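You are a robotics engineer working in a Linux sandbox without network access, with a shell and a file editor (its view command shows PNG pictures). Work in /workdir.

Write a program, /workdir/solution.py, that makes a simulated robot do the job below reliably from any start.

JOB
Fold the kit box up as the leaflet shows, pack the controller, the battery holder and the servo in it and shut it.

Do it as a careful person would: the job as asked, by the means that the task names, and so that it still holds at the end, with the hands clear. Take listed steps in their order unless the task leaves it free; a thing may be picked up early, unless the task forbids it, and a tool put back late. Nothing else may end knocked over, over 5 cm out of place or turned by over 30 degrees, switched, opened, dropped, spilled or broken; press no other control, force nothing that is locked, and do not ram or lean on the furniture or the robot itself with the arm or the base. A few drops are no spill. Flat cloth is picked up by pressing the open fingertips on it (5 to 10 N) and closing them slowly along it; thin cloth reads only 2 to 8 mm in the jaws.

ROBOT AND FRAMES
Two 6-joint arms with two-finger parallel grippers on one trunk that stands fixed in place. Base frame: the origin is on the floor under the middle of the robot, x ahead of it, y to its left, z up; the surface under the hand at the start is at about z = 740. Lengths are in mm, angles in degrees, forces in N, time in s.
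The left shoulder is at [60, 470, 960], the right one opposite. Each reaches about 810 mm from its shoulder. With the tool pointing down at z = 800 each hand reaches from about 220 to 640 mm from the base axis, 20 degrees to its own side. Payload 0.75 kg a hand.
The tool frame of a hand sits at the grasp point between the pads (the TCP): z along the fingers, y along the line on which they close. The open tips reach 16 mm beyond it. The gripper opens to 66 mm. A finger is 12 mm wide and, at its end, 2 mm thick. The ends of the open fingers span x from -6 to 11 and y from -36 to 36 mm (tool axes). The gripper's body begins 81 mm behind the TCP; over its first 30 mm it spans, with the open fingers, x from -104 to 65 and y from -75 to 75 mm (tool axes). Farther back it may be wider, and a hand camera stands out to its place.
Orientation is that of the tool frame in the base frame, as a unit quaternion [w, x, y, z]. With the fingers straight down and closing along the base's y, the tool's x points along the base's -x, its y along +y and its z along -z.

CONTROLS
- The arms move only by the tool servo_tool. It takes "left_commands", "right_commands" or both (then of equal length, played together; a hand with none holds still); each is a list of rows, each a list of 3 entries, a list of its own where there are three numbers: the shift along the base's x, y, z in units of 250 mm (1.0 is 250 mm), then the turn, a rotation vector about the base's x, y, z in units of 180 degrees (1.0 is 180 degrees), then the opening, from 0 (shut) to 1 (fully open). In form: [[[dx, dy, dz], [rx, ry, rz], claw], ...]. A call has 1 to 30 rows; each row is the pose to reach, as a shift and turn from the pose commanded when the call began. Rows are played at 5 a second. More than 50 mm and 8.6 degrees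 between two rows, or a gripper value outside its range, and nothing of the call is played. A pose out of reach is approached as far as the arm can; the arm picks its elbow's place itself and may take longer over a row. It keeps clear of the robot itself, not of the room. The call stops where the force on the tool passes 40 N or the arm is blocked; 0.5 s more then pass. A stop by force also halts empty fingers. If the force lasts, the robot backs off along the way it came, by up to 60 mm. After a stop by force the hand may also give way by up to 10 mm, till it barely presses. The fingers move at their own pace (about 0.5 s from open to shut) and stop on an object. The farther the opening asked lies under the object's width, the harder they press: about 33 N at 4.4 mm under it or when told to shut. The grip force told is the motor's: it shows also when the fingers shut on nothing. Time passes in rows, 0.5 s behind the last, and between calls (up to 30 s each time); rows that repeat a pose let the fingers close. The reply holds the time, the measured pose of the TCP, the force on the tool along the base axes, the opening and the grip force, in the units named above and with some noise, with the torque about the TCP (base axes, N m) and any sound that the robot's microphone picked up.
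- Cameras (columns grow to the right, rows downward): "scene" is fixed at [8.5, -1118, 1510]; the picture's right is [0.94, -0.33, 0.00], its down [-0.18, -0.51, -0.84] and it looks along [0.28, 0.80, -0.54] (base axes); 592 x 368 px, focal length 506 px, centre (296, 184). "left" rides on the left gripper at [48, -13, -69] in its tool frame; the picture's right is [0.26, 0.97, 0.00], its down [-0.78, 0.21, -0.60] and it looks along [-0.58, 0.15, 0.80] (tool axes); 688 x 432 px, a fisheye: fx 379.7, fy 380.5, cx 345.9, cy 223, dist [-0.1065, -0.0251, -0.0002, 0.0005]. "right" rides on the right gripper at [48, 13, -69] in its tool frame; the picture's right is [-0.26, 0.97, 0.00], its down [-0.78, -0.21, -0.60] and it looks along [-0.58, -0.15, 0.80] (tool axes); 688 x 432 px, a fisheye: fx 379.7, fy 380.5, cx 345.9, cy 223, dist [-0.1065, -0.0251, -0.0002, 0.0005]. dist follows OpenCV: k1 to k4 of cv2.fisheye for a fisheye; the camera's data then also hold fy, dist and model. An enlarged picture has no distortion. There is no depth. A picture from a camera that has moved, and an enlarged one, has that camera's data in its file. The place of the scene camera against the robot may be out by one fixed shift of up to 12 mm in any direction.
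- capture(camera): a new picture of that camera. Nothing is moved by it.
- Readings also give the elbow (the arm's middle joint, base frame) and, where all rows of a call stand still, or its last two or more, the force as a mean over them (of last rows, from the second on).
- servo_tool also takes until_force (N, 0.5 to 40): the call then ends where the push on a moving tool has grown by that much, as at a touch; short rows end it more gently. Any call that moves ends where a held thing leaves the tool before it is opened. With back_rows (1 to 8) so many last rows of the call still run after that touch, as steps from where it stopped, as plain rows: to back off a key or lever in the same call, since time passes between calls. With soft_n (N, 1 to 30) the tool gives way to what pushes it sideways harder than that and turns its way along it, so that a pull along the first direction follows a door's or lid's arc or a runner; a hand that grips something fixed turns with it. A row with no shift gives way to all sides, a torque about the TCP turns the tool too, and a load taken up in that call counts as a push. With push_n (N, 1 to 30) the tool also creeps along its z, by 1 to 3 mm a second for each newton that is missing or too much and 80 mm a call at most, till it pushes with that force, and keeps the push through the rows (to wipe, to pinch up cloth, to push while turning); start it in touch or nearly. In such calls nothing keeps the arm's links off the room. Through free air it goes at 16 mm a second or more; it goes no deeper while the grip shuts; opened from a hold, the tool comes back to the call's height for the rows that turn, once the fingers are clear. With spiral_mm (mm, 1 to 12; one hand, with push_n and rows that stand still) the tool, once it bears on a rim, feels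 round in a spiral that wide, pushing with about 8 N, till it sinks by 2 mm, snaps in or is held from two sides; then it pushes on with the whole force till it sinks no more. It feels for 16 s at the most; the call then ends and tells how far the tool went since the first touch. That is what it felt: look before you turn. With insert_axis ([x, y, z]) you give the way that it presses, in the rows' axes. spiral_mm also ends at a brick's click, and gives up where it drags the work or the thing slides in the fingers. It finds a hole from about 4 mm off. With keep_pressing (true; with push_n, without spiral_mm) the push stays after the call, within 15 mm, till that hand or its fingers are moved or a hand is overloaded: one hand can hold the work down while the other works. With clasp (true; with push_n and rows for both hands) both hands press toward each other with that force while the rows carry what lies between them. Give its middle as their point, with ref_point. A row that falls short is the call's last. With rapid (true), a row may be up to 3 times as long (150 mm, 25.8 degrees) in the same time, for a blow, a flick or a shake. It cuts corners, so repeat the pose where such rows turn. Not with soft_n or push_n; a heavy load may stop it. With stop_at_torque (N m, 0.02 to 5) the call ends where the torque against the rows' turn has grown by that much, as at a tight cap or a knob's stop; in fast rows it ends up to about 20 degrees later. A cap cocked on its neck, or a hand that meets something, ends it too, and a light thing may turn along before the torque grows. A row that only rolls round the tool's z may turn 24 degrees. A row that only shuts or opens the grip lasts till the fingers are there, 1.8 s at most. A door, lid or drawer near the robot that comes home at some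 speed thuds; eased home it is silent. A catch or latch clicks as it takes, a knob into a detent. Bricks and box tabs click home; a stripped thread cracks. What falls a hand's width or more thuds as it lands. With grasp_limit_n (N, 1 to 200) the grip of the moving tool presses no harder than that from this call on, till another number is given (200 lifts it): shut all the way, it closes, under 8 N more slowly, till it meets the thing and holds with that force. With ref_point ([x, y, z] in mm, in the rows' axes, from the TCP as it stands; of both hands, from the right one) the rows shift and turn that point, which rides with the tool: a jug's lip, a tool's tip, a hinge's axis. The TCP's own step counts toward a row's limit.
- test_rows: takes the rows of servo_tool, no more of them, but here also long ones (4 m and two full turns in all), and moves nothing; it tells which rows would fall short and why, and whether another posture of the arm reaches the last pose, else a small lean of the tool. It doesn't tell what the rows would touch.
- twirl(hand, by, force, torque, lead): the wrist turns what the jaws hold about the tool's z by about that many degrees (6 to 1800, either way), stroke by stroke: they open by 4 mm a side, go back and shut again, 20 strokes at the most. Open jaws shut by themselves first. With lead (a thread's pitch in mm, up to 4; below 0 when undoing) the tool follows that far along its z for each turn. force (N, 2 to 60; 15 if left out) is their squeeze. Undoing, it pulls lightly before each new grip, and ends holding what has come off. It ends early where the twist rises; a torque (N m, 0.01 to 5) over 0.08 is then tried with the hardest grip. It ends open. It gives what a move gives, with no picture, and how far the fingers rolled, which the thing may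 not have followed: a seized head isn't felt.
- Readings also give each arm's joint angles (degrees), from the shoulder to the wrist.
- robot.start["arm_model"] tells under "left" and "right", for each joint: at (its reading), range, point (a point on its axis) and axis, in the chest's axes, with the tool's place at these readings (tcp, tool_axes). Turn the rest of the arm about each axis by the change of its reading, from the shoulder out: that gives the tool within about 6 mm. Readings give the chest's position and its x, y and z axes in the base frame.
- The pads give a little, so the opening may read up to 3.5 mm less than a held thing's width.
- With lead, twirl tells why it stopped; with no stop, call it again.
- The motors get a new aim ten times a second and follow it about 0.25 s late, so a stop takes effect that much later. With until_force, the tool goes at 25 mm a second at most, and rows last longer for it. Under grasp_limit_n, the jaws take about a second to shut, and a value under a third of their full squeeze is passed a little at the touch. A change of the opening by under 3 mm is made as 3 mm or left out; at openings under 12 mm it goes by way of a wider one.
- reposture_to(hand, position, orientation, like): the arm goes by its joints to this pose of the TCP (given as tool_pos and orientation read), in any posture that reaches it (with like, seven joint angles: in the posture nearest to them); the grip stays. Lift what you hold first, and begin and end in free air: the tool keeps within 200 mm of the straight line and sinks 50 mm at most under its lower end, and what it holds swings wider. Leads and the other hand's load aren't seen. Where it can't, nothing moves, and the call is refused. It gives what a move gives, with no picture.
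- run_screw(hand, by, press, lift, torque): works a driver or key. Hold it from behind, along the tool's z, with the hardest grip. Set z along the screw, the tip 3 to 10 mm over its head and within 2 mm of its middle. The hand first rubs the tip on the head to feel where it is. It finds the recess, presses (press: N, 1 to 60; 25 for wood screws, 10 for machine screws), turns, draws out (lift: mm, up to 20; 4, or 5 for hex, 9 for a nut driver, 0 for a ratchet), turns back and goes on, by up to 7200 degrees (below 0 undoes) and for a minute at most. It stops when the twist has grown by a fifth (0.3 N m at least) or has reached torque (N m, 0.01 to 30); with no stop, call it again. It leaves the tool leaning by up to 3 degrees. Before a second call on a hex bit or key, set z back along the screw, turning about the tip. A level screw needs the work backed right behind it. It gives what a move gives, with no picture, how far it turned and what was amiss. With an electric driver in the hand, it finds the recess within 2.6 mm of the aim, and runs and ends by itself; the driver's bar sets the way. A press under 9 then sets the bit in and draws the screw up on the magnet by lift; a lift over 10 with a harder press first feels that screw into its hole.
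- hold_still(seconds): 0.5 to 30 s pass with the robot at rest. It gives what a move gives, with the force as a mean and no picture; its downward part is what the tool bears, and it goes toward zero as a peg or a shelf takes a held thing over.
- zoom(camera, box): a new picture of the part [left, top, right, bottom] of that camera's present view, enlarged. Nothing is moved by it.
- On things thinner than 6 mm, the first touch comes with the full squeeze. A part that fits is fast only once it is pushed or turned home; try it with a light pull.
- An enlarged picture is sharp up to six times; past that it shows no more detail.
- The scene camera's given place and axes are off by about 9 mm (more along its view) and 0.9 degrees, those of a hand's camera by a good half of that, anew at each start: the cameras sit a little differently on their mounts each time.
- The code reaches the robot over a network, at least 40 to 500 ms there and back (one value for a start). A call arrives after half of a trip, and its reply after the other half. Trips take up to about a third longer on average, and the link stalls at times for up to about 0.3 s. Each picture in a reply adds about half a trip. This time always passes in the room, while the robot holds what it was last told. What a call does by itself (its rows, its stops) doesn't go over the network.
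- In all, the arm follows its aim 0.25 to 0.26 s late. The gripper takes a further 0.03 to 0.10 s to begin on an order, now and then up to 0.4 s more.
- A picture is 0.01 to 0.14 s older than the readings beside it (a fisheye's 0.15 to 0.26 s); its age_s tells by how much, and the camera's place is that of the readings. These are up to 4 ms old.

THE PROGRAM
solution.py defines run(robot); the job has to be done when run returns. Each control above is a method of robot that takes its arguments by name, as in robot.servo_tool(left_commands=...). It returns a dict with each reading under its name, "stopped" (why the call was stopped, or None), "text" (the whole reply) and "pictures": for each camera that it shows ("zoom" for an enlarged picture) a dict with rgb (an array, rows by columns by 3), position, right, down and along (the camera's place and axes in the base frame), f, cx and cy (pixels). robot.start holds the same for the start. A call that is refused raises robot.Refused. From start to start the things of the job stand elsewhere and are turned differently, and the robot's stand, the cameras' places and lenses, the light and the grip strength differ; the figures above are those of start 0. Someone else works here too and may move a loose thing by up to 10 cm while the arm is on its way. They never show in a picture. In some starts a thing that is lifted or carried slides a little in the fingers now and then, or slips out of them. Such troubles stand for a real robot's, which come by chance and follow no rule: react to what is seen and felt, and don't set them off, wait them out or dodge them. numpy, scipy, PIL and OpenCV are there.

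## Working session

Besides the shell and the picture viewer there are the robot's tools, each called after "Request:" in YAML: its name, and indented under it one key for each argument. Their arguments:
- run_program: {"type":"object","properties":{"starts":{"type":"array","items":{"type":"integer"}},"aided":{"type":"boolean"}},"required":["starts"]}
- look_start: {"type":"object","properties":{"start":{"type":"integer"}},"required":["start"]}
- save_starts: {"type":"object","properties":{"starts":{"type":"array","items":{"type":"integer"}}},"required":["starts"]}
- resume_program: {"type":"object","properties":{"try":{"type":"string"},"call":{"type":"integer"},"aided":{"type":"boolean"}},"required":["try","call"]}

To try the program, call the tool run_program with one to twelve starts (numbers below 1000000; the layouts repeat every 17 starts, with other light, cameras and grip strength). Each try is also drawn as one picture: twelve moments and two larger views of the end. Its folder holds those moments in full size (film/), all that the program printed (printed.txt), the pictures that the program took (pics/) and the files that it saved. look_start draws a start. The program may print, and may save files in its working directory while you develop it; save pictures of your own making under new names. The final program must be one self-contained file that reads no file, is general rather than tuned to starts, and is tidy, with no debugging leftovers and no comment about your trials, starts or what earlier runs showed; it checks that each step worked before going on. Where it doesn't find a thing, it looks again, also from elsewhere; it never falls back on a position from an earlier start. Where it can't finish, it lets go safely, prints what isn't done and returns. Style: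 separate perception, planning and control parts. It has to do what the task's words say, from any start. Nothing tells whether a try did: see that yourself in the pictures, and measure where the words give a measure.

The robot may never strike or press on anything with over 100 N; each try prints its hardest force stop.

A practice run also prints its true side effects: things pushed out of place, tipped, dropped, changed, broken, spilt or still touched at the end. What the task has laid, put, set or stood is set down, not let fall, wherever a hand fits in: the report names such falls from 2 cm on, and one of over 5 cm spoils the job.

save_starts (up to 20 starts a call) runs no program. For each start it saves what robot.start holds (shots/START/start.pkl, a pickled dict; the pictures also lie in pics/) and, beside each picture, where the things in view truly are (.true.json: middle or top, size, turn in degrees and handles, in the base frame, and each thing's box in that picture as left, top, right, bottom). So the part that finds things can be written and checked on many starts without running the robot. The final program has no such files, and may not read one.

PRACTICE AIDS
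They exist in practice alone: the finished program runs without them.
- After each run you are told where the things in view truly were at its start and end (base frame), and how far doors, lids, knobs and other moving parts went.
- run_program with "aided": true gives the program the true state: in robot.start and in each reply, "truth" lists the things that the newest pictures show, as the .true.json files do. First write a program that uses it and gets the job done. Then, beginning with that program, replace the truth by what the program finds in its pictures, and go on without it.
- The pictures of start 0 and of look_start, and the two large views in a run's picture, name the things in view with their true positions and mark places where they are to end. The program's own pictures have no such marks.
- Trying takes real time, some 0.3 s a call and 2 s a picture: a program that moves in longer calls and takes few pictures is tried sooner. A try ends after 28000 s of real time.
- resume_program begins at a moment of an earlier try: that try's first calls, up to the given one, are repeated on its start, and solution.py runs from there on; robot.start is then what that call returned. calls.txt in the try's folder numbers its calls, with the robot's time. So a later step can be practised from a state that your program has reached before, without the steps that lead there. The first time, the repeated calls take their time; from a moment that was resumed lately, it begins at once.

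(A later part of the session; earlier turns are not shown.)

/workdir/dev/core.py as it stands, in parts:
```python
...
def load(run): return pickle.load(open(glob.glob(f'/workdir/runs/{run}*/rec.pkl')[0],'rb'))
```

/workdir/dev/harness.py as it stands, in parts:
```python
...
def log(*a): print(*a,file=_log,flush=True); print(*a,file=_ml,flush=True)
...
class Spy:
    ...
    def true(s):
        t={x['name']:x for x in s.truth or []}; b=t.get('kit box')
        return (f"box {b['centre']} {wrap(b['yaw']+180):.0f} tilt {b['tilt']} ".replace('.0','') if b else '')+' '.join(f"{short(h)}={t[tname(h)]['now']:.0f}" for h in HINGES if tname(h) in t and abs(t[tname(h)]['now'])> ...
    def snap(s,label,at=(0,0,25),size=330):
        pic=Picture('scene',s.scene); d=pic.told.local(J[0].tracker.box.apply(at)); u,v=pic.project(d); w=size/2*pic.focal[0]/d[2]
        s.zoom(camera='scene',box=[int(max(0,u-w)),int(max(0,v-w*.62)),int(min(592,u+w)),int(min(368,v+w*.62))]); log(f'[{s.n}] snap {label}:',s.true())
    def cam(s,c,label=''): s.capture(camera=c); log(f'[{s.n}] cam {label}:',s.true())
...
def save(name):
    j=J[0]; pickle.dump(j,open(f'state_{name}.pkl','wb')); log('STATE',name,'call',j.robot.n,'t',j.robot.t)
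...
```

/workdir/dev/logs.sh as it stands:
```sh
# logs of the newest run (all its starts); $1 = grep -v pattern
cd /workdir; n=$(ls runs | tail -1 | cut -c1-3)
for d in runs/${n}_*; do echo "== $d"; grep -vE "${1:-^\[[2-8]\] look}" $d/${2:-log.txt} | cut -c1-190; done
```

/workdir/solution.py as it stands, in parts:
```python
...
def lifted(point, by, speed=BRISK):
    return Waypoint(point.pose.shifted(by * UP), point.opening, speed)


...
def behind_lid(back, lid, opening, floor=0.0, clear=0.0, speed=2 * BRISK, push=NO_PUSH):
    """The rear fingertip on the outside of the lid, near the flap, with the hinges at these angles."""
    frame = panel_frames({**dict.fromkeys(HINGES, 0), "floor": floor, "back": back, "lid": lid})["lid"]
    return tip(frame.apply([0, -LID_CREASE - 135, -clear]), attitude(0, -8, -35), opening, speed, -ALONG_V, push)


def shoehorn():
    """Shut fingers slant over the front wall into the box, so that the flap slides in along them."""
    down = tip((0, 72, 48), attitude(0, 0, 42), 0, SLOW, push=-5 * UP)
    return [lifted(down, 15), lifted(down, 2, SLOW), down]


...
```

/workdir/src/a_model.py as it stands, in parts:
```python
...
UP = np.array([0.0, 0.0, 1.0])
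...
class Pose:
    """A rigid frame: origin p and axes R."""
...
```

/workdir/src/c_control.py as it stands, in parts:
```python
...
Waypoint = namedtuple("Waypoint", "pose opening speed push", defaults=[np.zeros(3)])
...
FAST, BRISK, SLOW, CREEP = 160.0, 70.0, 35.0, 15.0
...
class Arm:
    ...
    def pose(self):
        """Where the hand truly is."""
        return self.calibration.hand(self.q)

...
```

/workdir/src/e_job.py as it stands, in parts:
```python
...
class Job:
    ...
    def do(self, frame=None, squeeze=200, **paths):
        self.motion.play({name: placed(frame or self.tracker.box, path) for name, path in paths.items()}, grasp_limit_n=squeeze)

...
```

```bash
cd /workdir && cat dev/exp.py; echo ------; cat dev/exp_tab.py; echo ------; cat dev/exp_pack.py; echo -----; cat dev/harness.py; echo -----; cat dev/build.py; echo ----; cat dev/l.sh dev/dr.sh dev/dry.py
```

```text
def exp(j,r):
    L=j.arms['left']; g=Waypoint(j.tracker.box.inverse()@L.goal,0,BRISK); g=lifted(g,-3)
    j.do(left=[g._replace(push=-10*UP)])
    for tab in ('near wing','far wing'):
        R=attitude(90,0,10); a,b=crease_wing(tab,R); o=on_tab(tab,R,80,-5,40,clear=18); c=on_tab(tab,R,82,-3,0,SLOW)
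        j.go(70,right=lifted(o,50)); j.do(right=[o,c,c]+roll_tab(tab,130,R)[0]); log(r.true()); j.do(right=a); r.snap('over',(0,-240,40)); j.do(right=b); r.cam('right')
    save('finished')
    j.do(left=[tilted(g,15)],right=[lifted(b[-1],90)]); log(r.true())
    u=behind_lid(-6,-3,66,15,12); out=u._replace(pose=u.pose.shifted([0,-45,0]))
    j.go(130,right=out); j.do(right=[u])
    j.do(left=[g],right=[behind_lid(b,0,66) for b in (15,25,37,50,62,75,88)]+[behind_lid(89,10,66)])
    S=shoehorn()
    j.do(left=let_go(g,30,40)); j.go(0,left=S[0]); j.do(left=S); save('horn')
    for lid,o in ((35,66),(45,30),(55,0),(65,0),(72,0),(78,0)):
        j.do(right=[behind_lid(89,lid,o,speed=BRISK)]); r.cam('left')
    save('wings')
------
def lidf(j):
    A=j.tracker.angles; A['back']-=3
    return panel_frames(A)['lid']
def tab_choices(tab):
    return leaning((0,),(0,10,20)) if tab=='flap' else leaning((90,),(0,),(0,-10,10,20,-20))
def tab_(j,r,tab,grip,top,sec):
    st=np.array([400,-55,-14 if tab=='far wing' else -2.]); mv=carry(lifted(grip,2),j.tracker.place,st); j.tracker.moved(st,5); grip=grip._replace(push=-15*UP)
    j.tracker.folded('floor',16,2)
    c=j.choose('right',lambda *l:placed(lidf(j),catch_tab(tab,attitude(*l)))[1:],tab_choices(tab)); R=attitude(*c); c2=j.choose('right',lambda *l:placed(lidf(j),roll_tab(tab,top,attitude(*l))[0]),tab_choices(tab)); R2=attitude(*c2); log(c,c2)
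    B=j.tracker.box
    j.motion.play({'left':mv+placed(B,[tilted(grip,17)]),'right':transit(j.arms['right'],placed(B@lidf(j),catch_tab(tab,R))[0],130)}); j.look('right')
    L=lidf(j); a,b=roll_tab(tab,top,R2)
    j.do(right=placed(L,catch_tab(tab,R))); r.cam('right')
    j.do(right=placed(L,a)); r.hold_still(seconds=sec); r.snap('over',(0,-240,80)); j.do(right=placed(L,b))
    j.tracker.folded(tab,70,25); j.tracker.folded('back',1,4); j.tracker.folded('lid',-1,3); j.jostled(); j.look('right')
def exp(j,r):
    for h in ('far back ear','near back ear','top','inner'): j.tracker.folded(h,90,1)
    j.tracker.folded('back',8,2); j.tracker.folded('lid',-2,1.5)
    path=j.best_path('left',hold_front,leaning((0,),(-10,0,-20)))
    j.go(left=path[0]); j.do(left=path[:2]+[path[1]]*2+path[2:]); path[-1]=lifted(path[-1],j.arms['left'].pose.p[2]-j.arms['left'].goal.p[2])
    for t in ('far wing','near wing','flap'): tab_(j,r,t,path[-1],135,8); save(t.split()[0]); assert j.tracker.angles[t]>45
------
def move_box(j,station):
    path=j.best_path('left',hold_front,leaning((0,),(-10,0,-20,-30)))
    j.go(left=path[0]); j.look('left'); j.do(left=path)
    j.motion.play({'left':carry(lifted(path[-1],2),j.tracker.place,np.array(station,float))})
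    j.tracker.moved(station,6); j.do(left=let_go(path[-1],50)); j.look('left')
def see(j,name):
    p=j.picture('left'); f=find_part(p,j.calibrations['left'].camera_of(p),PARTS[name]); log(name,f); return f
def pack(j,name,place):
    L=j.arms['left']; idle=Waypoint(j.arms['right'].goal,66,FAST)
    spot=j.tracker.box@Pose([*PACKING[name][:2],CARD])
    def cost(c):
        g=part_grip(*c[0]); return c[1]+strain(L,placed(on_table(place),[g]),idle)*.5+strain(L,placed(spot,[g]),idle)*.2
    c=min(GRIP_CHOICES,key=cost)[0]; log(c); g=part_grip(*c)
    j.go(75,on_table(place),left=view_of(g)); place=see(j,name); F=on_table(place)
    shut=g._replace(opening=0)
    j.do(F,20,left=[lifted(g,25,FAST),g]+dwell(shut,1.0))
    held=Waypoint(Pose([*g.pose.p[:2],L.pose.p[2]-TABLE_Z],g.pose.R),0,SLOW)
    j.motion.play({'left':transit(L,placed(spot,[lifted(held,62)])[0],72)},free=True); j.robot.cam('left')
    j.do(spot,20,left=[lifted(held,6),held._replace(push=-2*UP),held._replace(push=-2*UP)]+let_go(held,PARTS[name].width+8,70))
    j.look('left')
    log([(t['name'],t['centre'],t['yaw']) for t in j.robot.truth if t['name'] in PARTS])
def exp(j,r):
    for h in ('far back ear','near back ear','top','inner'): j.tracker.folded(h,90,1)
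    move_box(j,(400,70,-4))
    pack(j,'battery holder',np.array([426,239,60.])); pack(j,'servo',np.array([322,329,25.]));  pack(j,'controller',np.array([619,172,20.]))
    save('packed')
    move_box(j,(405,175,-4)); save('lid')
-----


import pickle, base64, traceback, sys, types, time
np.set_printoptions(precision=1, suppress=True, linewidth=200)
def tname(n): return 'kit box '+{'front':'front wall','top':'wall top','inner':'inner wall','back':'back wall','flap':'lid flap'}.get(n,n.replace('far','left').replace('near','right').replace('wing','lid wing'))
def short(n): return ''.join(w[0] for w in n.split()) if ' ' in n else n
_log=open('log.txt','w'); _ml=open('moves.txt','w')
def log(*a): print(*a,file=_log,flush=True); print(*a,file=_ml,flush=True)
STD=('stopped','text','t','truth','pictures','chest position','chest axes','taken')
PICS=[]; LOOKS=[]; J=[None]
class Spy:
    def __init__(s,robot): s.n=0; s.t=0; s.attach(robot); s.scene={**robot.start['pictures']['scene'],'rgb':np.zeros((4,4,3))}
    def attach(s,robot): s.r=robot; s.start=robot.start; s.Refused=robot.Refused; s.truth=robot.start.get('truth')
    def __getstate__(s): return dict(n=s.n,t=s.t,scene=s.scene)
    def __setstate__(s,d): s.__dict__.update(d)
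    def __getattr__(s,name):
        if name.startswith('__'): raise AttributeError(name)
        def f(**kw):
            r=getattr(s.r,name)(**kw); s.n+=1; s.truth=r.get('truth'); s.t=r.get('t',s.t)
            if 'left_force' in r: s.lastr=r
            odd=[f'{k}: {v}' for k,v in r.items() if k not in STD and not k.startswith(('left_','right_')) and 'joints allow' not in k and 'times' not in k and not k.startswith('stop') and 'mean' not in k]
            if r['stopped'] or odd: log('  !!',s.n,(r['stopped'] or '')[:110],str(odd)[:200])
            for c,p in r['pictures'].items(): PICS.append((s.n,kw.get('camera'),p,s.truth)); cv2.imwrite(f'c{s.n:03d}_{c}.jpg',p['rgb'][...,::-1])
            return r
        return f
    def true(s):
        t={x['name']:x for x in s.truth or []}; b=t.get('kit box')
        return (f"box {b['centre']} {wrap(b['yaw']+180):.0f} tilt {b['tilt']} ".replace('.0','') if b else '')+' '.join(f"{short(h)}={t[tname(h)]['now']:.0f}" for h in HINGES if tname(h) in t and abs(t[tname(h)]['now'])>1.5)
    def snap(s,label,at=(0,0,25),size=330):
        pic=Picture('scene',s.scene); d=pic.told.local(J[0].tracker.box.apply(at)); u,v=pic.project(d); w=size/2*pic.focal[0]/d[2]
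        s.zoom(camera='scene',box=[int(max(0,u-w)),int(max(0,v-w*.62)),int(min(592,u+w)),int(min(368,v+w*.62))]); log(f'[{s.n}] snap {label}:',s.true())
    def cam(s,c,label=''): s.capture(camera=c); log(f'[{s.n}] cam {label}:',s.true())
_m=types.ModuleType('kit'); sys.modules['kit']=_m
def register():
    for k,v in list(globals().items()):
        if isinstance(v,type) and v.__module__==Pose.__init__.__module__ or isinstance(v,type) and issubclass(v,tuple) and hasattr(v,'_fields'):
            v.__module__='kit'; setattr(_m,k,v)
_update=Tracker.update
def _upd(s,picture,*a,**k):
    before=(s.x.copy(),s.P.copy()); t0=time.process_time(); ok=_update(s,picture,*a,**k); r=J[0].robot; t={x['name']:x for x in r.truth or []}; b=t.get('kit box')
    LOOKS.append(dict(n=r.n,x=before[0],P=before[1],after=s.x.copy(),ok=ok,sense=J[0].arms[picture.camera].sense,push=J[0].arms[picture.camera].push))
    log(f'[{r.n}] look {picture.camera[0]} {"ok" if ok else "FAIL"} {s.sighting.count} {s.sighting.support:.2f}',s.place,('T%d,%d,%d'%(*b['centre'][:2],wrap(b['yaw']+180)) if b else ''),' '.join(f"{short(h)}={a:.0f}"+('?' if s.doubt(h)>3 else '')+(f"/{t[tname(h)]['now']:.0f}" if tname(h) in t else '') for i,(h,a) in enumerate(s.angles.items()) if before[1][3+i,3+i]>4 or (tname(h) in t and abs(t[tname(h)]['now']-a)>3)))
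    return ok
Tracker.update=_upd
_rows=Arm.rows; SAMP={}
def _r(s,samples): SAMP.setdefault(s.name,[]).extend(samples); return _rows(s,samples)
Arm.rows=_r
_play=Motion.play; MOVES=[]
def _p(s,paths,free=False,**o):
    SAMP.clear()
    try: return _play(s,paths,free,**o)
    finally:
        B=J[0].tracker.box; r=s.robot
        MOVES.append(dict(n=r.n,x=J[0].tracker.x.copy(),s={n:[(p.p,p.R,g) for p,g,_ in SAMP.get(n,[(a.goal,a.opening,0)])] for n,a in s.arms.items()}))
        for n in paths:
            a=s.arms[n]; print(f'  {r.n} t{r.t:.0f} {n[0]}{"~" if free else " "}',B.local(a.pose.p).round().astype(int),'e',(a.pose.p-a.goal.p)@B.R,'F',(a.force@B.R).round().astype(int),f'w{a.width:.1f}',f"{getattr(r,'__dict__').get('lastr',{}).get(n+'_finger_force',0):.0f}N",file=_ml,flush=True)
Motion.play=_p
def save(name):
    j=J[0]; pickle.dump(j,open(f'state_{name}.pkl','wb')); log('STATE',name,'call',j.robot.n,'t',j.robot.t)
def run(robot):
    register()
    if STATE: j=pickle.loads(base64.b64decode(STATE)); j.robot.attach(robot)
    else: j=Job(Spy(robot))
    J[0]=j; T=j.tracker
    if len(T.x)<3+len(HINGES)+2*len(Calibration.SPREAD):
        T.x=np.insert(T.x,3,0); T.P=np.insert(np.insert(T.P,3,0,0),3,0,1); T.P[3,3]=.01; T.parts={n:slice(v.start+1,v.stop+1) for n,v in T.parts.items()}
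    try: exp(j,j.robot)
    except Exception: log(*[f"{f.name}:{f.lineno}" for f in traceback.extract_tb(sys.exc_info()[2])[2:]],repr(sys.exc_info()[1])[:200])
    pickle.dump(dict(pics=PICS,looks=LOOKS,moves=MOVES,cal=j.calibrations),open('rec.pkl','wb'))
def steps(j,*names):
    for n in names: getattr(j,n)(); save(n)
-----
import sys,glob,base64
src=''.join(open(f).read() for f in sorted(glob.glob('/workdir/src/*.py')))
if len(sys.argv)>1:
    src+=open('/workdir/dev/harness.py').read()
    src+='STATE=%r\n'%(base64.b64encode(open(sys.argv[2],'rb').read()) if len(sys.argv)>2 else None)
    src+=open(sys.argv[1]).read()
open('/workdir/solution.py','w').write(src); compile(src,'s','exec')
----
sh /workdir/dev/logs.sh "${2:-^\[[2-8]\] look}" ${1:-moves.txt} | sed -E 's/ (front|top|inner|fs|ns|fbe|nbe|ffe|nfe)=(8[7-9]|9[0-2])( |$)/ /g; s/ (front|top|inner|fs|ns|fbe|nbe|ffe|nfe)=(8[7-9]|9[0-2])( |$)/ /g; s/ tilt 0//; s/, 741\]/]/'
# dry run of exp.py after the set-up code $1
cd /workdir/dev; python3 dry.py "
$1
save=log
$(cat exp.py)
exp(j,r)
"
# offline dry run: python3 dry.py "code using j"
from core import *
import core,inspect
S=pickle.load(open('/workdir/shots/14/start.pkl','rb'))
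class R:
    start=S
    def __getattr__(s,n): return lambda *a,**k: S
T=[0]
def box_points(j):
    fr=panel_frames(j.tracker.angles); names=list(PANELS)
    return j.tracker.box.apply(np.vstack([fr[n].apply(RIMS.points[RIMS.panel==k]) for k,n in enumerate(names)])),np.concatenate([[n]*(RIMS.panel==k).sum() for k,n in enumerate(names)])
def play(s,paths,free=False,**o):
    sm={n:a.sample(paths[n]) if n in paths else [(a.goal,a.opening,a.push)] for n,a in s.arms.items()}; N=max(map(len,sm.values())); o=''; pts={}; T[0]+=N/5+.8+.4*free
    bp,bn=box_points(j); tree=cKDTree(bp)
    for n,v in sm.items():
        a=s.arms[n]; pts[n]=[p.apply(hand_hull(g)) for p,g,_ in v]
        if n not in paths: continue
        reach=max(np.linalg.norm(p.apply(-WRIST_TO_TIP)-shoulder(SIDES[n])) for p,g,_ in v); Q=np.array([inverse(a.side,p) for p,g,_ in v]); P=np.vstack(pts[n])
        plat=np.maximum(P[:,0]-172,np.abs(P[:,2]-800)-32).min(); body=np.vstack([p[56:] for p in pts[n]]); d,i=tree.query(body)
        o+=f' | {n[0]} {reach:.0f}'
        if Q[:,4].min()<25: o+=f' q5={Q[:,4].min():.0f}'
        if Q[:,4].max()>115: o+=f' q5={Q[:,4].max():.0f}'
        if abs(Q[:,5]).max()>150: o+=f' q6={abs(Q[:,5]).max():.0f}'
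        if plat<20: o+=f' PLAT {plat:.0f}'
        if body[:,2].min()<770: o+=f' TABLE {body[:,2].min()-740:.0f}'
        if d.min()<20: o+=f' BOX {bn[i[d.argmin()]]} {d.min():.0f}'
        a.goal,a.opening,a.push=v[-1]; a.q=Q[-1]; a.width=44.5 if 40<a.opening<42 else a.opening
    hh=min(cKDTree(pts['left'][min(k,len(pts['left'])-1)]).query(pts['right'][min(k,len(pts['right'])-1)])[0].min() for k in range(N))
    if hh<45: o+=f' HANDS {hh:.0f}'
    f=[f for f in inspect.stack()[1:] if f.function not in('go','do')][0]
    print(f'{T[0]:.0f}s {f.function}:{f.lineno}{o}')
core.Motion.play=play; core.Job.look=lambda *a,**k:True
_c=Job.choose
def ch(*a,**k): c=_c(*a,**k); print("      chose",np.array(c).round().astype(int)); return c
core.Job.choose=ch
j=Job(R()); r=j.robot
def at(place,**ang):
    j.tracker.moved(place,1)
    for h in HINGES:
        k=''.join(w[0] for w in h.split()) if ' ' in h else h
        if k in ang: j.tracker.folded(h,ang[k],1)
TRAY=dict(fs=90,ns=90,ffe=90,nfe=90,fbe=80,nbe=80,front=90,top=90,inner=90)
def log(*a): pass
core.log=log
exec(sys.argv[1])
```

```bash
cd /workdir && ls runs | tail -3; ls runs/063*/ runs/063*/*/ | head -80; sh dev/l.sh | tail -30; cat dev/last.sh dev/mont.py
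```

```text
061_start14
062_start14
063_start14
runs/063_start14/:
c157_zoom.jpg
c159_right.jpg
c163_zoom.jpg
c165_right.jpg
c174_left.jpg
c176_left.jpg
c178_left.jpg
c180_left.jpg
c182_left.jpg
c184_left.jpg
calls.txt
film
film.png
log.txt
moves.txt
pics
printed.txt
rec.pkl
solution.py
state_finished.pkl
state_horn.pkl
state_wings.pkl

runs/063_start14/film/:
00_365s.png
01_365s.png
02_385s.png
03_385s.png
04_385s.png
05_385s.png
06_406s.png
07_406s.png
08_406s.png
09_406s.png
10_416s.png
11_416s.png

runs/063_start14/pics/:
201_right.json
201_right.png
206_zoom.json
206_zoom.png
208_right.json
208_right.png
213_zoom.json
213_zoom.png
215_right.json
215_right.png
225_left.json
225_left.png
227_left.json
227_left.png
229_left.json
229_left.png
231_left.json
231_left.png
233_left.json
233_left.png
235_left.json
235_left.png
box [380, -32] -8 top=93 flap=82 fw=135 nw=90
  162 t390 r  [  39 -239   10] e [ 5.1 -2.2 -0.7] F [13  5 22] w47.3 0N
[163] snap over: box [379, -32] -8 top=93 flap=82 fw=172 nw=90
  164 t392 r  [  63 -237   87] e [ 0.2  0.3 -1.3] F [-3 -2 -9] w66.0 0N
[165] cam : box [379, -32] -8 top=93 flap=82 fw=92 
STATE finished call 165 t 391.9
  166 t394 l  [ 3 92 27] e [-0.6  1.3  0.7] F [ 11 -12  -5] w8.6 32N
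  166 t394 r  [  62 -237  178] e [-0.7  0.1 -0.3] F [ -2  -2 -10] w66.0 0N
box [380, -30, 760] -8 tilt 12 flap=82 fw=92 
  167 t397 r~ [   0 -287   76] e [ 0.5 -2.  -0.1] F [3 0 6] w66.0 0N
  168 t398 r  [  -1 -241   74] e [-0.8 -1.7 -1.5] F [-9 -7  5] w66.0 0N
  169 t402 l  [ 3 86 28] e [-0.2  1.8  0.8] F [-12  15   2] w8.4 32N
  169 t402 r  [  0 -42 206] e [ 0.1 -1.2 -0.4] F [-10 -14  -4] w66.0 0N
  170 t404 l  [ 3 84 65] e [-0.2 -0.  -1.9] F [ 1  0 -9] w30.4 0N
  171 t406 l~ [ 0 73 64] e [ 0.4  0.8 -0.9] F [15 -9 -7] w0.0 23N
  172 t407 l  [-1 73 49] e [-0.7  0.7 -0.3] F [ 4 -2 10] w0.0 23N
STATE horn call 172 t 407.4
  173 t409 r  [  0  11 187] e [-0.1 -2.7  0.8] F [ -8 -15   1] w66.0 0N
[174] cam : box [380, -32] -8 lid=32 flap=82 fw=92 nw=90
  175 t410 r  [ -1  18 164] e [-0.7  0.1  3.3] F [4 3 7] w30.4 0N
[176] cam : box [380, -32] -8 lid=42 flap=82 fw=92 nw=90
  177 t412 r  [ -1  21 138] e [-0.5  0.1  3.4] F [3 3 7] w0.0 23N
[178] cam : box [380, -32] -8 lid=52 flap=83 fw=91 nw=90
  179 t413 r  [ -1  32 117] e [-1.2 -1.2  2.7] F [ -7 -16   6] w0.0 23N
[180] cam : box [380, -32, 742] -8 lid=62 flap=83 fw=91 nw=90
  181 t414 r  [ -1  39 104] e [-0.8 -0.3  4.8] F [ -8 -15   6] w0.0 23N
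[182] cam : box [380, -32] -8 lid=69 flap=99 fw=91 nw=90
  183 t415 r  [ 0 44 91] e [-0.5  0.6  4.7] F [ -8 -15   8] w0.0 23N
[184] cam : box [380, -32] -8 lid=75 flap=109 fw=91 nw=90
STATE wings call 184 t 415.4
#!/bin/bash
ls -d /workdir/runs/* | tail -1
import os; os.system("rm -f /tmp/a.png")
import sys,cv2,numpy as np
cols=int(sys.argv[1]); sc=float(sys.argv[2]); ims=[cv2.imread(f) for f in sys.argv[3:]]
h=max(i.shape[0] for i in ims); w=max(i.shape[1] for i in ims); o=[]
for i,f in zip(ims,sys.argv[3:]):
    c=np.zeros((h,w,3),np.uint8); c[:i.shape[0],:i.shape[1]]=i
    c=cv2.resize(c,None,fx=sc,fy=sc,interpolation=cv2.INTER_AREA if sc<1 else cv2.INTER_CUBIC)
    cv2.putText(c,f.split('/')[-1][:-4],(3,14),0,0.5,(0,255,255),1); o.append(c)
while len(o)%cols: o.append(o[0]*0)
cv2.imwrite('/tmp/a.png',np.vstack([np.hstack(o[i:i+cols]) for i in range(0,len(o),cols)]))
```

```bash
cd /workdir && python3 dev/mont.py 2 0.9 runs/063_start14/c178_left.jpg runs/063_start14/c182_left.jpg runs/063_start14/c184_left.jpg runs/063_start14/film/11*.png; python3 -c "
import json,glob
for f in sorted(glob.glob('shots/14/pics/*scene*.true.json')):
    d=json.load(open(f))
    for t in d if isinstance(d,list) else d['things']: print(json.dumps(t)[:330])
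"
```

```text
{"name": "kit box", "centre": [388.0, -5.0, 741.0], "size": [183.0, 173.0, 3.0], "yaw": 162.0, "tilt": 0, "foot_top_z": [740.0, 743.0], "box": [237, 170, 321, 220]}
{"name": "controller", "centre": [630.0, 164.0, 750.0], "size": [74.0, 50.0, 20.0], "yaw": 20.0, "tilt": 0, "foot_top_z": [740.0, 760.0], "box": [314, 129, 343, 148]}
{"name": "kit box inside", "top": [388.0, -7.0, 743.0], "size": [156.0, 136.0], "yaw": 162.0}
{"name": "battery holder", "centre": [434.0, 233.0, 750.0], "size": [76.0, 40.0, 20.0], "yaw": -120.0, "tilt": 0, "foot_top_z": [740.0, 760.0], "box": [247, 133, 265, 152]}
{"name": "servo", "centre": [321.0, 323.0, 750.0], "size": [54.0, 45.0, 20.0], "yaw": 115.0, "tilt": 0, "foot_top_z": [740.0, 760.0], "box": [203, 130, 220, 144]}
{"name": "kit box back wall", "centre": [354.0, -112.0, 741.0], "moves": "turns", "axis": [-0.95, 0.3, 0.0], "pivot": [362.0, -87.0, 741.0], "now": -0.0, "shut_open": [90.0, 0.0], "box": [240, 212, 327, 237]}
{"name": "kit box right side", "centre": [277.0, 31.0, 741.0], "moves": "turns", "axis": [0.3, 0.95, 0.0], "pivot": [301.0, 23.0, 741.0], "now": 0.0, "shut_open": [90.0, 0.0], "box": [217, 177, 240, 222]}
{"name": "kit box right back ear", "centre": [243.0, -76.0, 741.0], "handles": [[240.0, -98.0, 741.0]], "moves": "turns", "axis": [-0.95, 0.3, 0.0], "pivot": [251.0, -48.0, 741.0], "now": 0.0, "shut_open": [90.0, 0.0], "box": [217, 220, 240, 240]}
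{"name": "kit box front wall", "centre": [422.0, 102.0, 741.0], "moves": "turns", "axis": [0.95, -0.3, 0.0], "pivot": [415.0, 78.0, 741.0], "now": -0.0, "shut_open": [90.0, 0.0], "box": [236, 160, 308, 176]}
{"name": "kit box left side", "centre": [500.0, -41.0, 741.0], "moves": "turns", "axis": [-0.3, -0.95, 0.0], "pivot": [475.0, -33.0, 741.0], "now": 0.0, "shut_open": [90.0, 0.0], "box": [308, 169, 343, 212]}
{"name": "kit box left back ear", "centre": [466.0, -147.0, 741.0], "handles": [[449.0, -165.0, 741.0]], "moves": "turns", "axis": [-0.95, 0.3, 0.0], "pivot": [475.0, -120.0, 741.0], "now": 0.0, "shut_open": [90.0, 0.0], "box": [323, 210, 347, 229]}
{"name": "kit box right front ear", "centre": [311.0, 138.0, 741.0], "handles": [[322.0, 158.0, 741.0]], "moves": "turns", "axis": [0.95, -0.3, 0.0], "pivot": [301.0, 110.0, 741.0], "now": -0.0, "shut_open": [90.0, 0.0], "box": [218, 164, 236, 179]}
{"name": "kit box wall top", "centre": [431.0, 130.0, 741.0], "moves": "turns", "axis": [0.95, -0.3, 0.0], "pivot": [430.0, 126.0, 741.0], "now": -0.0, "shut_open": [90.0, 0.0], "box": [237, 159, 303, 165]}
{"name": "kit box lid", "centre": [321.0, -214.0, 741.0], "moves": "turns", "axis": [-0.95, 0.3, 0.0], "pivot": [346.0, -136.0, 741.0], "now": 0.0, "shut_open": [90.0, 0.0], "box": [243, 228, 344, 299]}
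{"name": "kit box inner wall", "centre": [440.0, 157.0, 741.0], "handles": [[445.0, 173.0, 741.0]], "moves": "turns", "axis": [0.95, -0.3, 0.0], "pivot": [432.0, 133.0, 741.0], "now": -0.0, "shut_open": [90.0, 0.0], "box": [237, 150, 303, 164]}
{"name": "kit box left front ear", "centre": [534.0, 67.0, 741.0], "handles": [[531.0, 91.0, 741.0]], "moves": "turns", "axis": [0.95, -0.3, 0.0], "pivot": [526.0, 38.0, 741.0], "now": -0.0, "shut_open": [90.0, 0.0], "box": [305, 158, 326, 171]}
```

View /tmp/a.png

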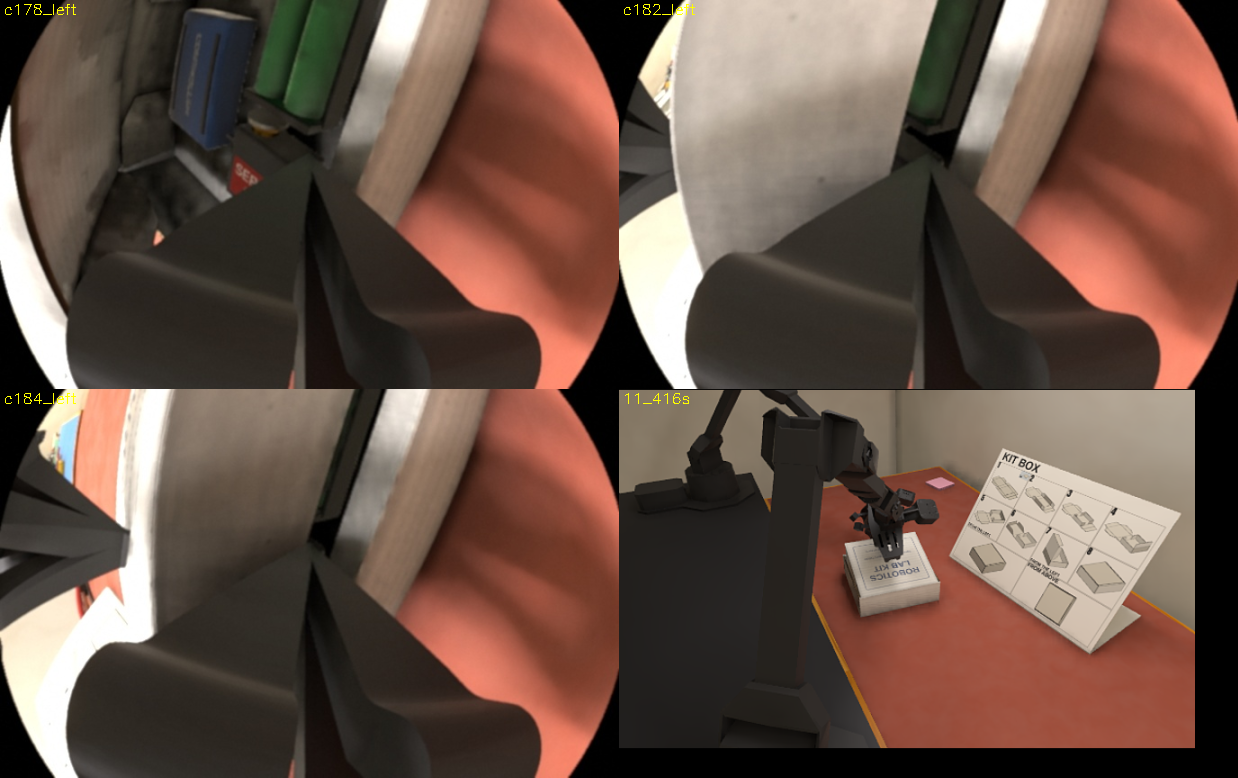

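```bash
cd /workdir && cp dev/exp.py dev/exp_close.py && cat > dev/exp.py <<'E'
def exp(j,r):
    j.do(right=[behind_lid(89,82,0,speed=SLOW)]); r.cam('left')
    S=shoehorn()[-1]
    out=Waypoint(S.pose@Pose([0,0,-45]),0,SLOW)
    j.do(left=[out]); r.cam('left')
    j.do(left=[Waypoint(S.pose@Pose([0,0,-100]),66,FAST)],right=[behind_lid(89,90,0,speed=SLOW),behind_lid(89,90,0,speed=SLOW,push=-10*UP)]); r.cam('left')
    save('pressed')
    r.hold_still(seconds=8); log(r.true())
    j.do(right=[lifted(behind_lid(89,90,0),0,SLOW),lifted(behind_lid(89,90,0),20,SLOW)]); r.cam('left')
    j.do(right=[lifted(behind_lid(89,90,0),100)]); r.cam('left'); r.snap('end')
    save('shut')
E
python3 dev/build.py dev/exp.py runs/063_start14/state_wings.pkl; tail -3 runs/063_start14/calls.txt
```

```text
182 414.5 s capture
183 415.4 s servo_tool
184 415.6 s capture
```

Request:
resume_program:
  try: "063_start14"
  call: 184
  aided: true

```text
start 14: the program ran to its end; ended at 434 s after 12 calls; force stops 0; side effects: none; picture: runs/064_start14/film.png
truly, at the start (base frame, mm): kit box middle [388.0, -5.0, 741.0], turned 162.0 degrees; controller middle [630.0, 164.0, 750.0], turned 20.0 degrees; kit box inside top [388.0, -7.0, 743.0], turned 162.0 degrees; battery holder middle [434.0, 233.0, 750.0], turned -120.0 degrees; servo middle [321.0, 323.0, 750.0], turned 115.0 degrees; kit box back wall middle [354.0, -112.0, 741.0], turned to -0.0 degrees (shut 90.0, open 0.0); kit box right side middle [277.0, 31.0, 741.0], turned to 0.0 degrees (shut 90.0, open 0.0); kit box right back ear middle [243.0, -76.0, 741.0], turned to 0.0 degrees (shut 90.0, open 0.0); kit box front wall middle [422.0, 102.0, 741.0], turned to -0.0 degrees (shut 90.0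, open 0.0); kit box left side middle [500.0, -41.0, 741.0], turned to 0.0 degrees (shut 90.0, open 0.0); kit box left back ear middle [466.0, -147.0, 741.0], turned to 0.0 degrees (shut 90.0, open 0.0); kit box right front ear middle [311.0, 138.0, 741.0], turned to -0.0 degrees (shut 90.0, open 0.0); kit box wall top middle [431.0, 130.0, 741.0], turned to -0.0 degrees (shut 90.0, open 0.0); kit box lid middle [321.0, -214.0, 741.0], turned to 0.0 degrees (shut 90.0, open 0.0); kit box inner wall middle [440.0, 157.0, 741.0], turned to -0.0 degrees (shut 90.0, open 0.0); kit box left front ear middle [534.0, 67.0, 741.0], turned to -0.0 degrees (shut 90.0, open 0.0)
truly, at the end (base frame, mm): kit box middle [380.0, -31.0, 741.0], turned 173.0 degrees; kit box inside top [380.0, -33.0, 743.0], turned 173.0 degrees; kit box wall top middle [391.0, 52.0, 792.0], turned to 91.9 degrees (shut 90.0, open 0.0); kit box lid flap middle [390.0, 44.0, 775.0], turned to 88.2 degrees (shut 90.0, open 0.0); kit box front wall middle [391.0, 55.0, 767.0], turned to 89.4 degrees (shut 90.0, open 0.0); kit box lid middle [379.0, -38.0, 794.0], turned to 91.3 degrees (shut 90.0, open 0.0); kit box inner wall middle [391.0, 48.0, 767.0], turned to 87.3 degrees (shut 90.0, open 0.0); kit box right lid wing middle [294.0, -23.0, 774.0], turned to 89.8 degrees (shut 90.0, open 0.0); kit box left lid wing middle [466.0, -45.0, 774.0], turned to 91.3 degrees (shut 90.0, open 0.0); kit box right side middle [290.0, -19.0, 767.0], turned to 90.1 degrees (shut 90.0, open 0.0); kit box left side middle [471.0, -43.0, 767.0], turned to 89.7 degrees (shut 90.0, open 0.0); kit box back wall middle [369.0, -118.0, 767.0], turned to 87.5 degrees (shut 90.0, open 0.0); kit box right back ear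 middle [307.0, -105.0, 767.0], turned to 90.0 degrees (shut 90.0, open 0.0); leaflet middle [700.0, -183.0, 873.0], turned -81.0 degrees
truly, parts that move: kit box back wall turns from 90 (shut) to 0 (open) degrees: -0 at the start, -0 to 87.5 on the way, 87.5 at the end; kit box right side turns from 90 (shut) to 0 (open) degrees: 0 at the start, 0 to 90.1 on the way, 90.1 at the end; kit box right back ear turns from 90 (shut) to 0 (open) degrees: 0 at the start, 0 to 90 on the way, 90 at the end; kit box front wall turns from 90 (shut) to 0 (open) degrees: -0 at the start, -0 to 90.3 on the way, 89.4 at the end; kit box left side turns from 90 (shut) to 0 (open) degrees: 0 at the start, 0 to 89.8 on the way, 89.7 at the end; kit box left back ear turns from 90 (shut) to 0 (open) degrees: 0 at the start, 0 to 90.4 on the way, 90.3 at the end; kit box right front ear turns from 90 (shut) to 0 (open) degrees: -0 at the start, -0 to 89.8 on the way, 89.6 at the end; kit box wall top turns from 90 (shut) to 0 (open) degrees: -0 at the start, -0 to 92.7 on the way, 91.9 at the end
```

```bash
cd /workdir && cat runs/064_start14/moves.txt; python3 dev/mont.py 3 0.7 runs/064_start14/c*.jpg
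```

```text
  185 t417 r  [-1 46 79] e [-0.7  0.   2.2] F [ -8 -15   6] w0.0 23N
[186] cam : box [380, -32, 741] -8 tilt 0 front=90 top=92 inner=87 lid=81 flap=111 fs=90 ffe=90 fw=91 ns=90 nfe=90 nw=90
  187 t419 l  [  0 100  82] e [-0.1 -2.1 -1.1] F [13 -9 -9] w0.0 23N
[188] cam : box [380, -31, 741] -7 tilt 0 front=89 top=92 inner=87 lid=82 flap=94 fs=90 ffe=90 fw=91 ns=90 nfe=90 nw=90
  189 t421 l  [  0 138 123] e [-0.3 -0.6 -0.9] F [13 -8 -6] w65.8 0N
  189 t421 r  [-2 46 51] e [-2.4 -1.3 -7.3] F [ -6 -13  12] w0.0 23N
[190] cam : box [380, -31, 741] -7 tilt 0 front=89 top=92 inner=87 lid=93 flap=87 fs=90 ffe=90 fw=91 ns=90 nfe=90 nw=90
STATE pressed call 190 t 420.9
box [380, -31, 741] -7 tilt 0 front=89 top=92 inner=87 lid=92 flap=88 fs=90 ffe=90 fw=91 ns=90 nfe=90 nw=90
  192 t431 r  [-1 48 76] e [-1.1  1.  -2.3] F [-1 -2 -9] w0.0 23N
[193] cam : box [380, -31, 741] -7 tilt 0 front=89 top=92 inner=87 lid=91 flap=88 fs=90 ffe=90 fw=91 ns=90 nfe=90 nw=90
  194 t434 r  [ -1  48 158] e [-0.8  0.6 -0.5] F [ -1  -2 -10] w0.0 22N
[195] cam : box [380, -31, 741] -7 tilt 0 front=89 top=92 inner=87 lid=91 flap=88 fs=90 ffe=90 fw=91 ns=90 nfe=90 nw=90
[196] snap end: box [380, -31, 741] -7 tilt 0 front=89 top=92 inner=87 lid=91 flap=88 fs=90 ffe=90 fw=91 ns=90 nfe=90 nw=90
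STATE shut call 196 t 433.5
```

View /tmp/a.png

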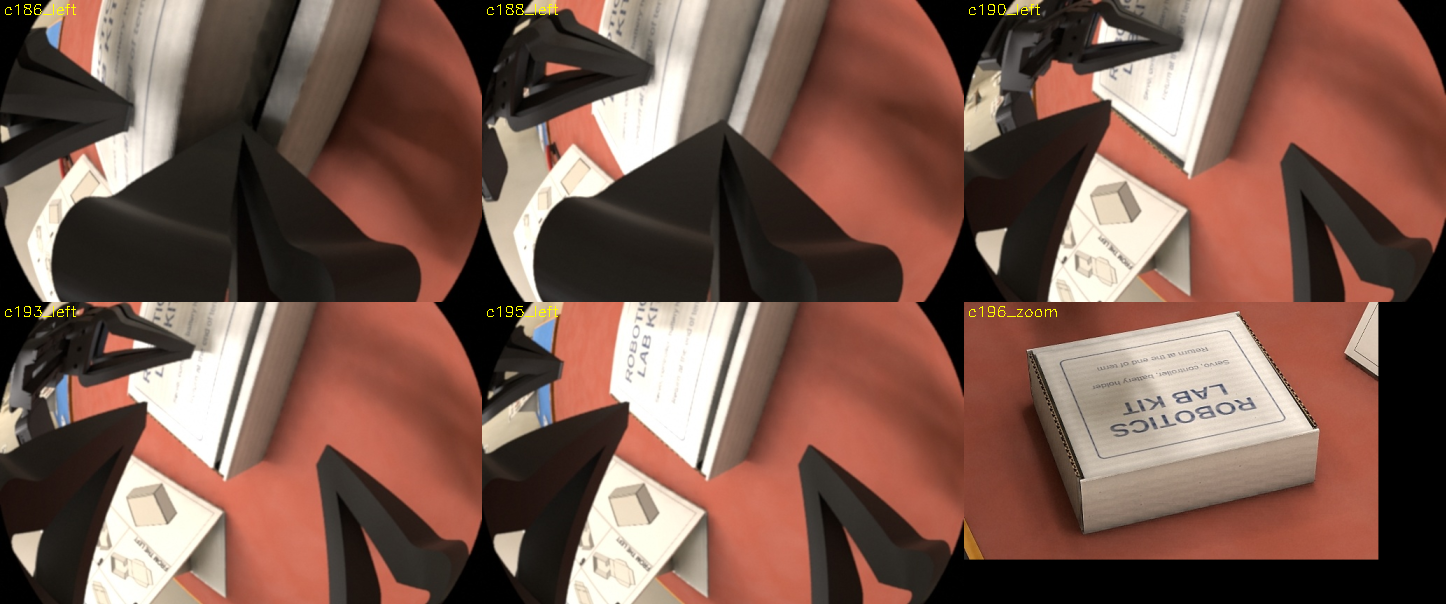

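```bash
cd /workdir && cp dev/exp.py dev/exp_close2.py
cat dev/parts1.py; cat dev/core.py; cat dev/room1.py; ls runs/060_start14/*.jpg; python3 - <<'E'
import json,glob,numpy as np
for s in range(17):
    T={}
    for f in glob.glob(f'shots/{s}/pics/*.true.json'):
        d=json.load(open(f))
        for t in d if isinstance(d,list) else d['things']: T[t['name']]=t
    print(s,' '.join(f"{n[:4]}({t['centre'][0]:.0f},{t['centre'][1]:.0f},{t['yaw']:.0f})r{np.hypot(t['centre'][0]-60,t['centre'][1]-470):.0f}" for n,t in T.items() if not n.startswith('kit box ') ))
E
```

```text
from core import *
import json,glob
def test(tag,p,cam,T):
    o=tag
    for name,part in PARTS.items():
        f=find_part(p,cam,part); t=[t for t in T if t['name']==name]
        if f is None: o+=f' | {name[:4]} '+('MISSED' if t else 'hidden').ljust(30); continue
        if not t: o+=f' | {name[:4]} FALSE? {f.round()}'; continue
        t=t[0]; d=(f[:2]-t['centre'][:2]); 
        o+=f" | {name[:4]} {d[0]:5.1f} {d[1]:5.1f} {wrap(f[2]-t['yaw']+90*(name=='servo'),180):5.1f} ({find_part.sides[0]:.1f} {find_part.sides[1]:.1f}) "
    print(o)
if len(sys.argv)<2:
  ims=[]
  for n in range(17):
    S=pickle.load(open(f'/workdir/shots/{n}/start.pkl','rb')); p=Picture('left',S['pictures']['left'])
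    T=json.load(open(glob.glob(f'/workdir/shots/{n}/pics/*left.true.json')[0]))['things']
    cal={k:Calibration(k,S) for k in SIDES}; cal['left'].seat_camera(p); K=Tracker(cal); b=json.load(open(glob.glob(f'/workdir/shots/{n}/pics/*scene.true.json')[0]))['things'][0]; K.moved(np.r_[b['centre'][:2],wrap(b['yaw']+180)],5); ok=K.update(p); test(f'{n:3d}{int(ok)}',p,cal['left'].camera_of(p),T)
for run in sys.argv[1:]:
    R=load(run)
    for n,c,d,T in R['pics']:
        if c=='left': p=Picture(c,d); test(f'{run[-8:]} {n:3d}',p,R['cal'][c].camera_of(p),T)
import glob,pickle,sys,types
for f in sorted(glob.glob('/workdir/src/*.py')): exec(compile(open(f).read(),f,'exec'))
sys.modules['kit']=sys.modules[__name__]
np.set_printoptions(precision=2,suppress=True,linewidth=200,floatmode='fixed')
import os; os.system('rm -f /tmp/a.png')
def load(run): return pickle.load(open(glob.glob(f'/workdir/runs/{run}*/rec.pkl')[0],'rb'))
from core import *
ims=[]
for k in map(int,sys.argv[1:]):
    S=pickle.load(open(f'/workdir/shots/{k}/start.pkl','rb')); p=Picture('scene',S['pictures']['scene'])
    v=np.ascontiguousarray(top_view(p,p.told).clip(0,255).astype(np.uint8)[...,::-1])
    B=on_table((400,-55,0))
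    for n,pa in PANELS.items():
        o=B.apply(pa.outline); cv2.polylines(v,[np.int32(np.c_[(o[:,1]+760)/4,(o[:,0]-60)/4])],True,(255,255,0),1)
    v=np.ascontiguousarray(v[::-1,::-1][:,20:340]); cv2.putText(v,str(k),(3,14),0,.5,(0,255,255),1); ims.append(v)
while len(ims)%4: ims.append(ims[0]*0)
cv2.imwrite('/tmp/a.png',np.vstack([np.hstack(ims[i:i+4]) for i in range(0,len(ims),4)]))
runs/060_start14/c126_left.jpg
runs/060_start14/c128_left.jpg
runs/060_start14/c131_left.jpg
runs/060_start14/c133_left.jpg
runs/060_start14/c135_left.jpg
runs/060_start14/c138_left.jpg
runs/060_start14/c140_left.jpg
runs/060_start14/c142_left.jpg
runs/060_start14/c145_left.jpg
runs/060_start14/c147_left.jpg
runs/060_start14/c152_right.jpg
0 kit (347,-101,-146)r639 cont(559,183,-108)r576 batt(430,149,51)r490 serv(293,199,78)r357
1 kit (337,-179,155)r706 cont(532,182,60)r553 batt(333,274,-169)r336 serv(388,103,131)r492
2 kit (347,2,149)r549 cont(461,247,-81)r459 batt(335,374,77)r291 serv(294,249,-82)r322
3 kit (393,-185,153)r735 cont(292,254,-154)r317 batt(555,142,69)r594 serv(345,71,154)r490
4 kit (364,-172,-146)r710 cont(549,128,94)r597 batt(304,231,-88)r342 serv(428,54,-2)r555
5 kit (400,-238,151)r785 cont(506,-9,-158)r654 batt(338,175,-144)r405 serv(453,95,-124)r543
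6 kit (341,-151,161)r682 cont(565,149,47)r598 batt(375,138,76)r458 serv(282,304,141)r277
7 kit (351,-104,157)r644 cont(344,179,138)r407 batt(517,268,-95)r500 serv(356,290,-73)r346
8 kit (362,-173,147)r710 cont(447,92,21)r541 batt(294,80,-84)r455 serv(460,180,-112)r494
9 kit (403,-67,149)r637 cont(574,138,-57)r612 batt(306,254,123)r327 serv(540,282,123)r516
10 kit (354,13,163)r543 cont(519,284,-27)r495 batt(499,377,14)r449 serv(282,243,-48)r318
11 kit (368,-283,158)r814 cont(323,152,-121)r413 batt(471,68,7)r575 serv(306,-27,-60)r555
12 kit (299,-87,175)r606 cont(420,188,-179)r457 batt(296,191,136)r365 serv(334,306,135)r319
13 kit (450,-150,-172)r732 cont(568,126,-56)r614 batt(332,142,161)r426 serv(419,123,102)r499
14 kit (388,-5,162)r577 cont(630,164,20)r647 batt(434,233,-120)r443 serv(321,323,115)r300
15 kit (326,-215,-152)r735 cont(482,69,-122)r582 batt(319,242,-173)r345 serv(372,62,-17)r514 leaf(685,-209,-79)r923
16 kit (343,-264,162)r787 cont(502,-17,-128)r658 batt(334,173,164)r404 serv(388,7,-43)r567
```

```bash
cd /workdir && python3 dev/mont.py 3 0.75 runs/060_start14/c{128,131,135,140,142,147}*.jpg
```

```text
(no output)
```

View /tmp/a.png

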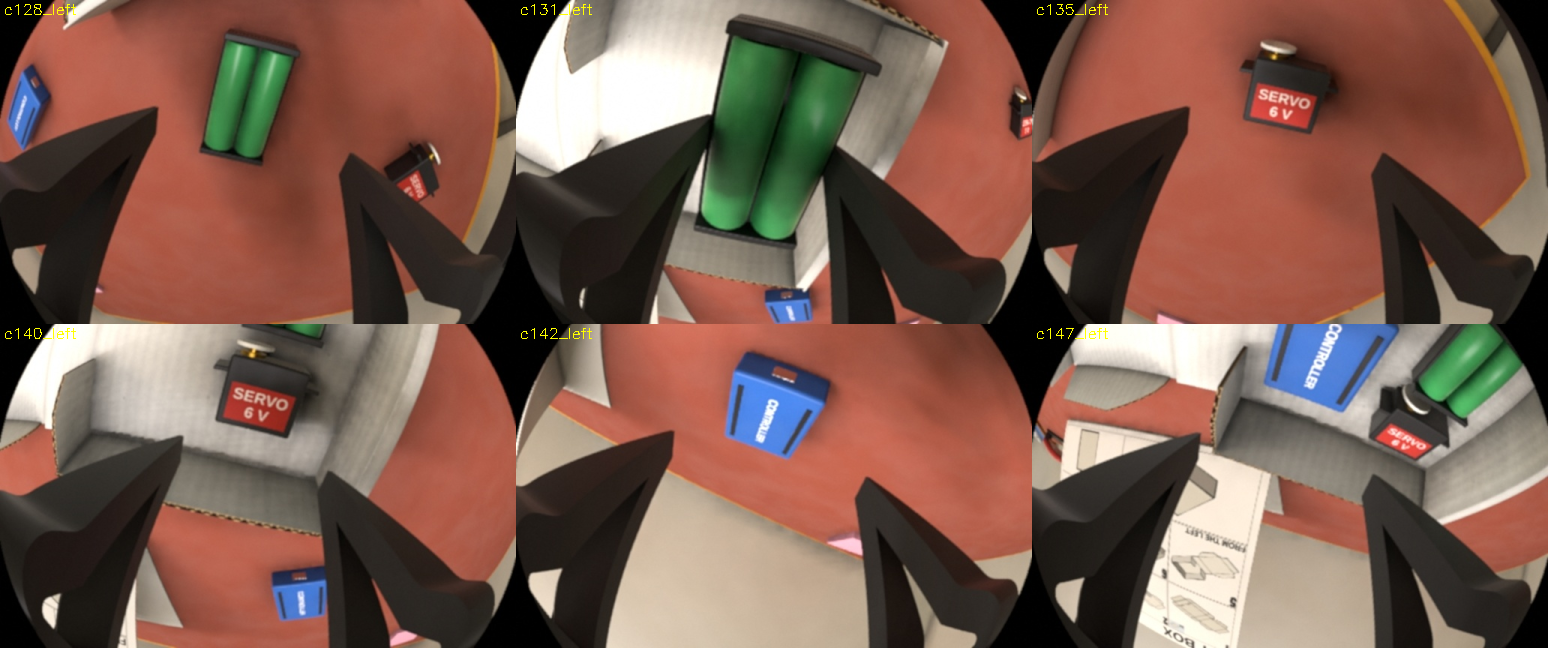

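```bash
cd /workdir/dev && python3 room1.py 6 7 8 10 11 12 1 16 && python3 -c "
import cv2
a=cv2.imread('/tmp/a.png'); cv2.imwrite('/tmp/a.png',cv2.resize(a,None,fx=1.4,fy=1.4,interpolation=cv2.INTER_CUBIC))"; grep -h -o '{[^{]*"leaflet"[^}]*}' ../shots/*/pics/*.true.json | head; python3 - <<'E'
import json,glob
for f in glob.glob('/workdir/shots/15/pics/*.true.json'):
    d=json.load(open(f))
    for t in d['things']:
        if t['name']=='leaflet': print(f,t)
E
```

```text
{"name": "leaflet", "centre": [685.0, -209.0, 873.0], "size": [420.0, 193.0, 265.0], "yaw": -79.0, "tilt": 0, "foot_top_z": [740.0, 1005.0], "box": [24, 197, 243, 416]}
{"name": "leaflet", "centre": [685.0, -209.0, 873.0], "size": [420.0, 193.0, 265.0], "yaw": -79.0, "tilt": 0, "foot_top_z": [740.0, 1005.0], "box": [288, 101, 651, 511]}
{"name": "leaflet", "centre": [685.0, -209.0, 873.0], "size": [420.0, 193.0, 265.0], "yaw": -79.0, "tilt": 0, "foot_top_z": [740.0, 1005.0], "box": [139, 0, 284, 180]}
/workdir/shots/15/pics/000_scene.true.json {'name': 'leaflet', 'centre': [685.0, -209.0, 873.0], 'size': [420.0, 193.0, 265.0], 'yaw': -79.0, 'tilt': 0, 'foot_top_z': [740.0, 1005.0], 'box': [139, 0, 284, 180]}
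/workdir/shots/15/pics/000_right.true.json {'name': 'leaflet', 'centre': [685.0, -209.0, 873.0], 'size': [420.0, 193.0, 265.0], 'yaw': -79.0, 'tilt': 0, 'foot_top_z': [740.0, 1005.0], 'box': [288, 101, 651, 511]}
/workdir/shots/15/pics/000_left.true.json {'name': 'leaflet', 'centre': [685.0, -209.0, 873.0], 'size': [420.0, 193.0, 265.0], 'yaw': -79.0, 'tilt': 0, 'foot_top_z': [740.0, 1005.0], 'box': [24, 197, 243, 416]}
```

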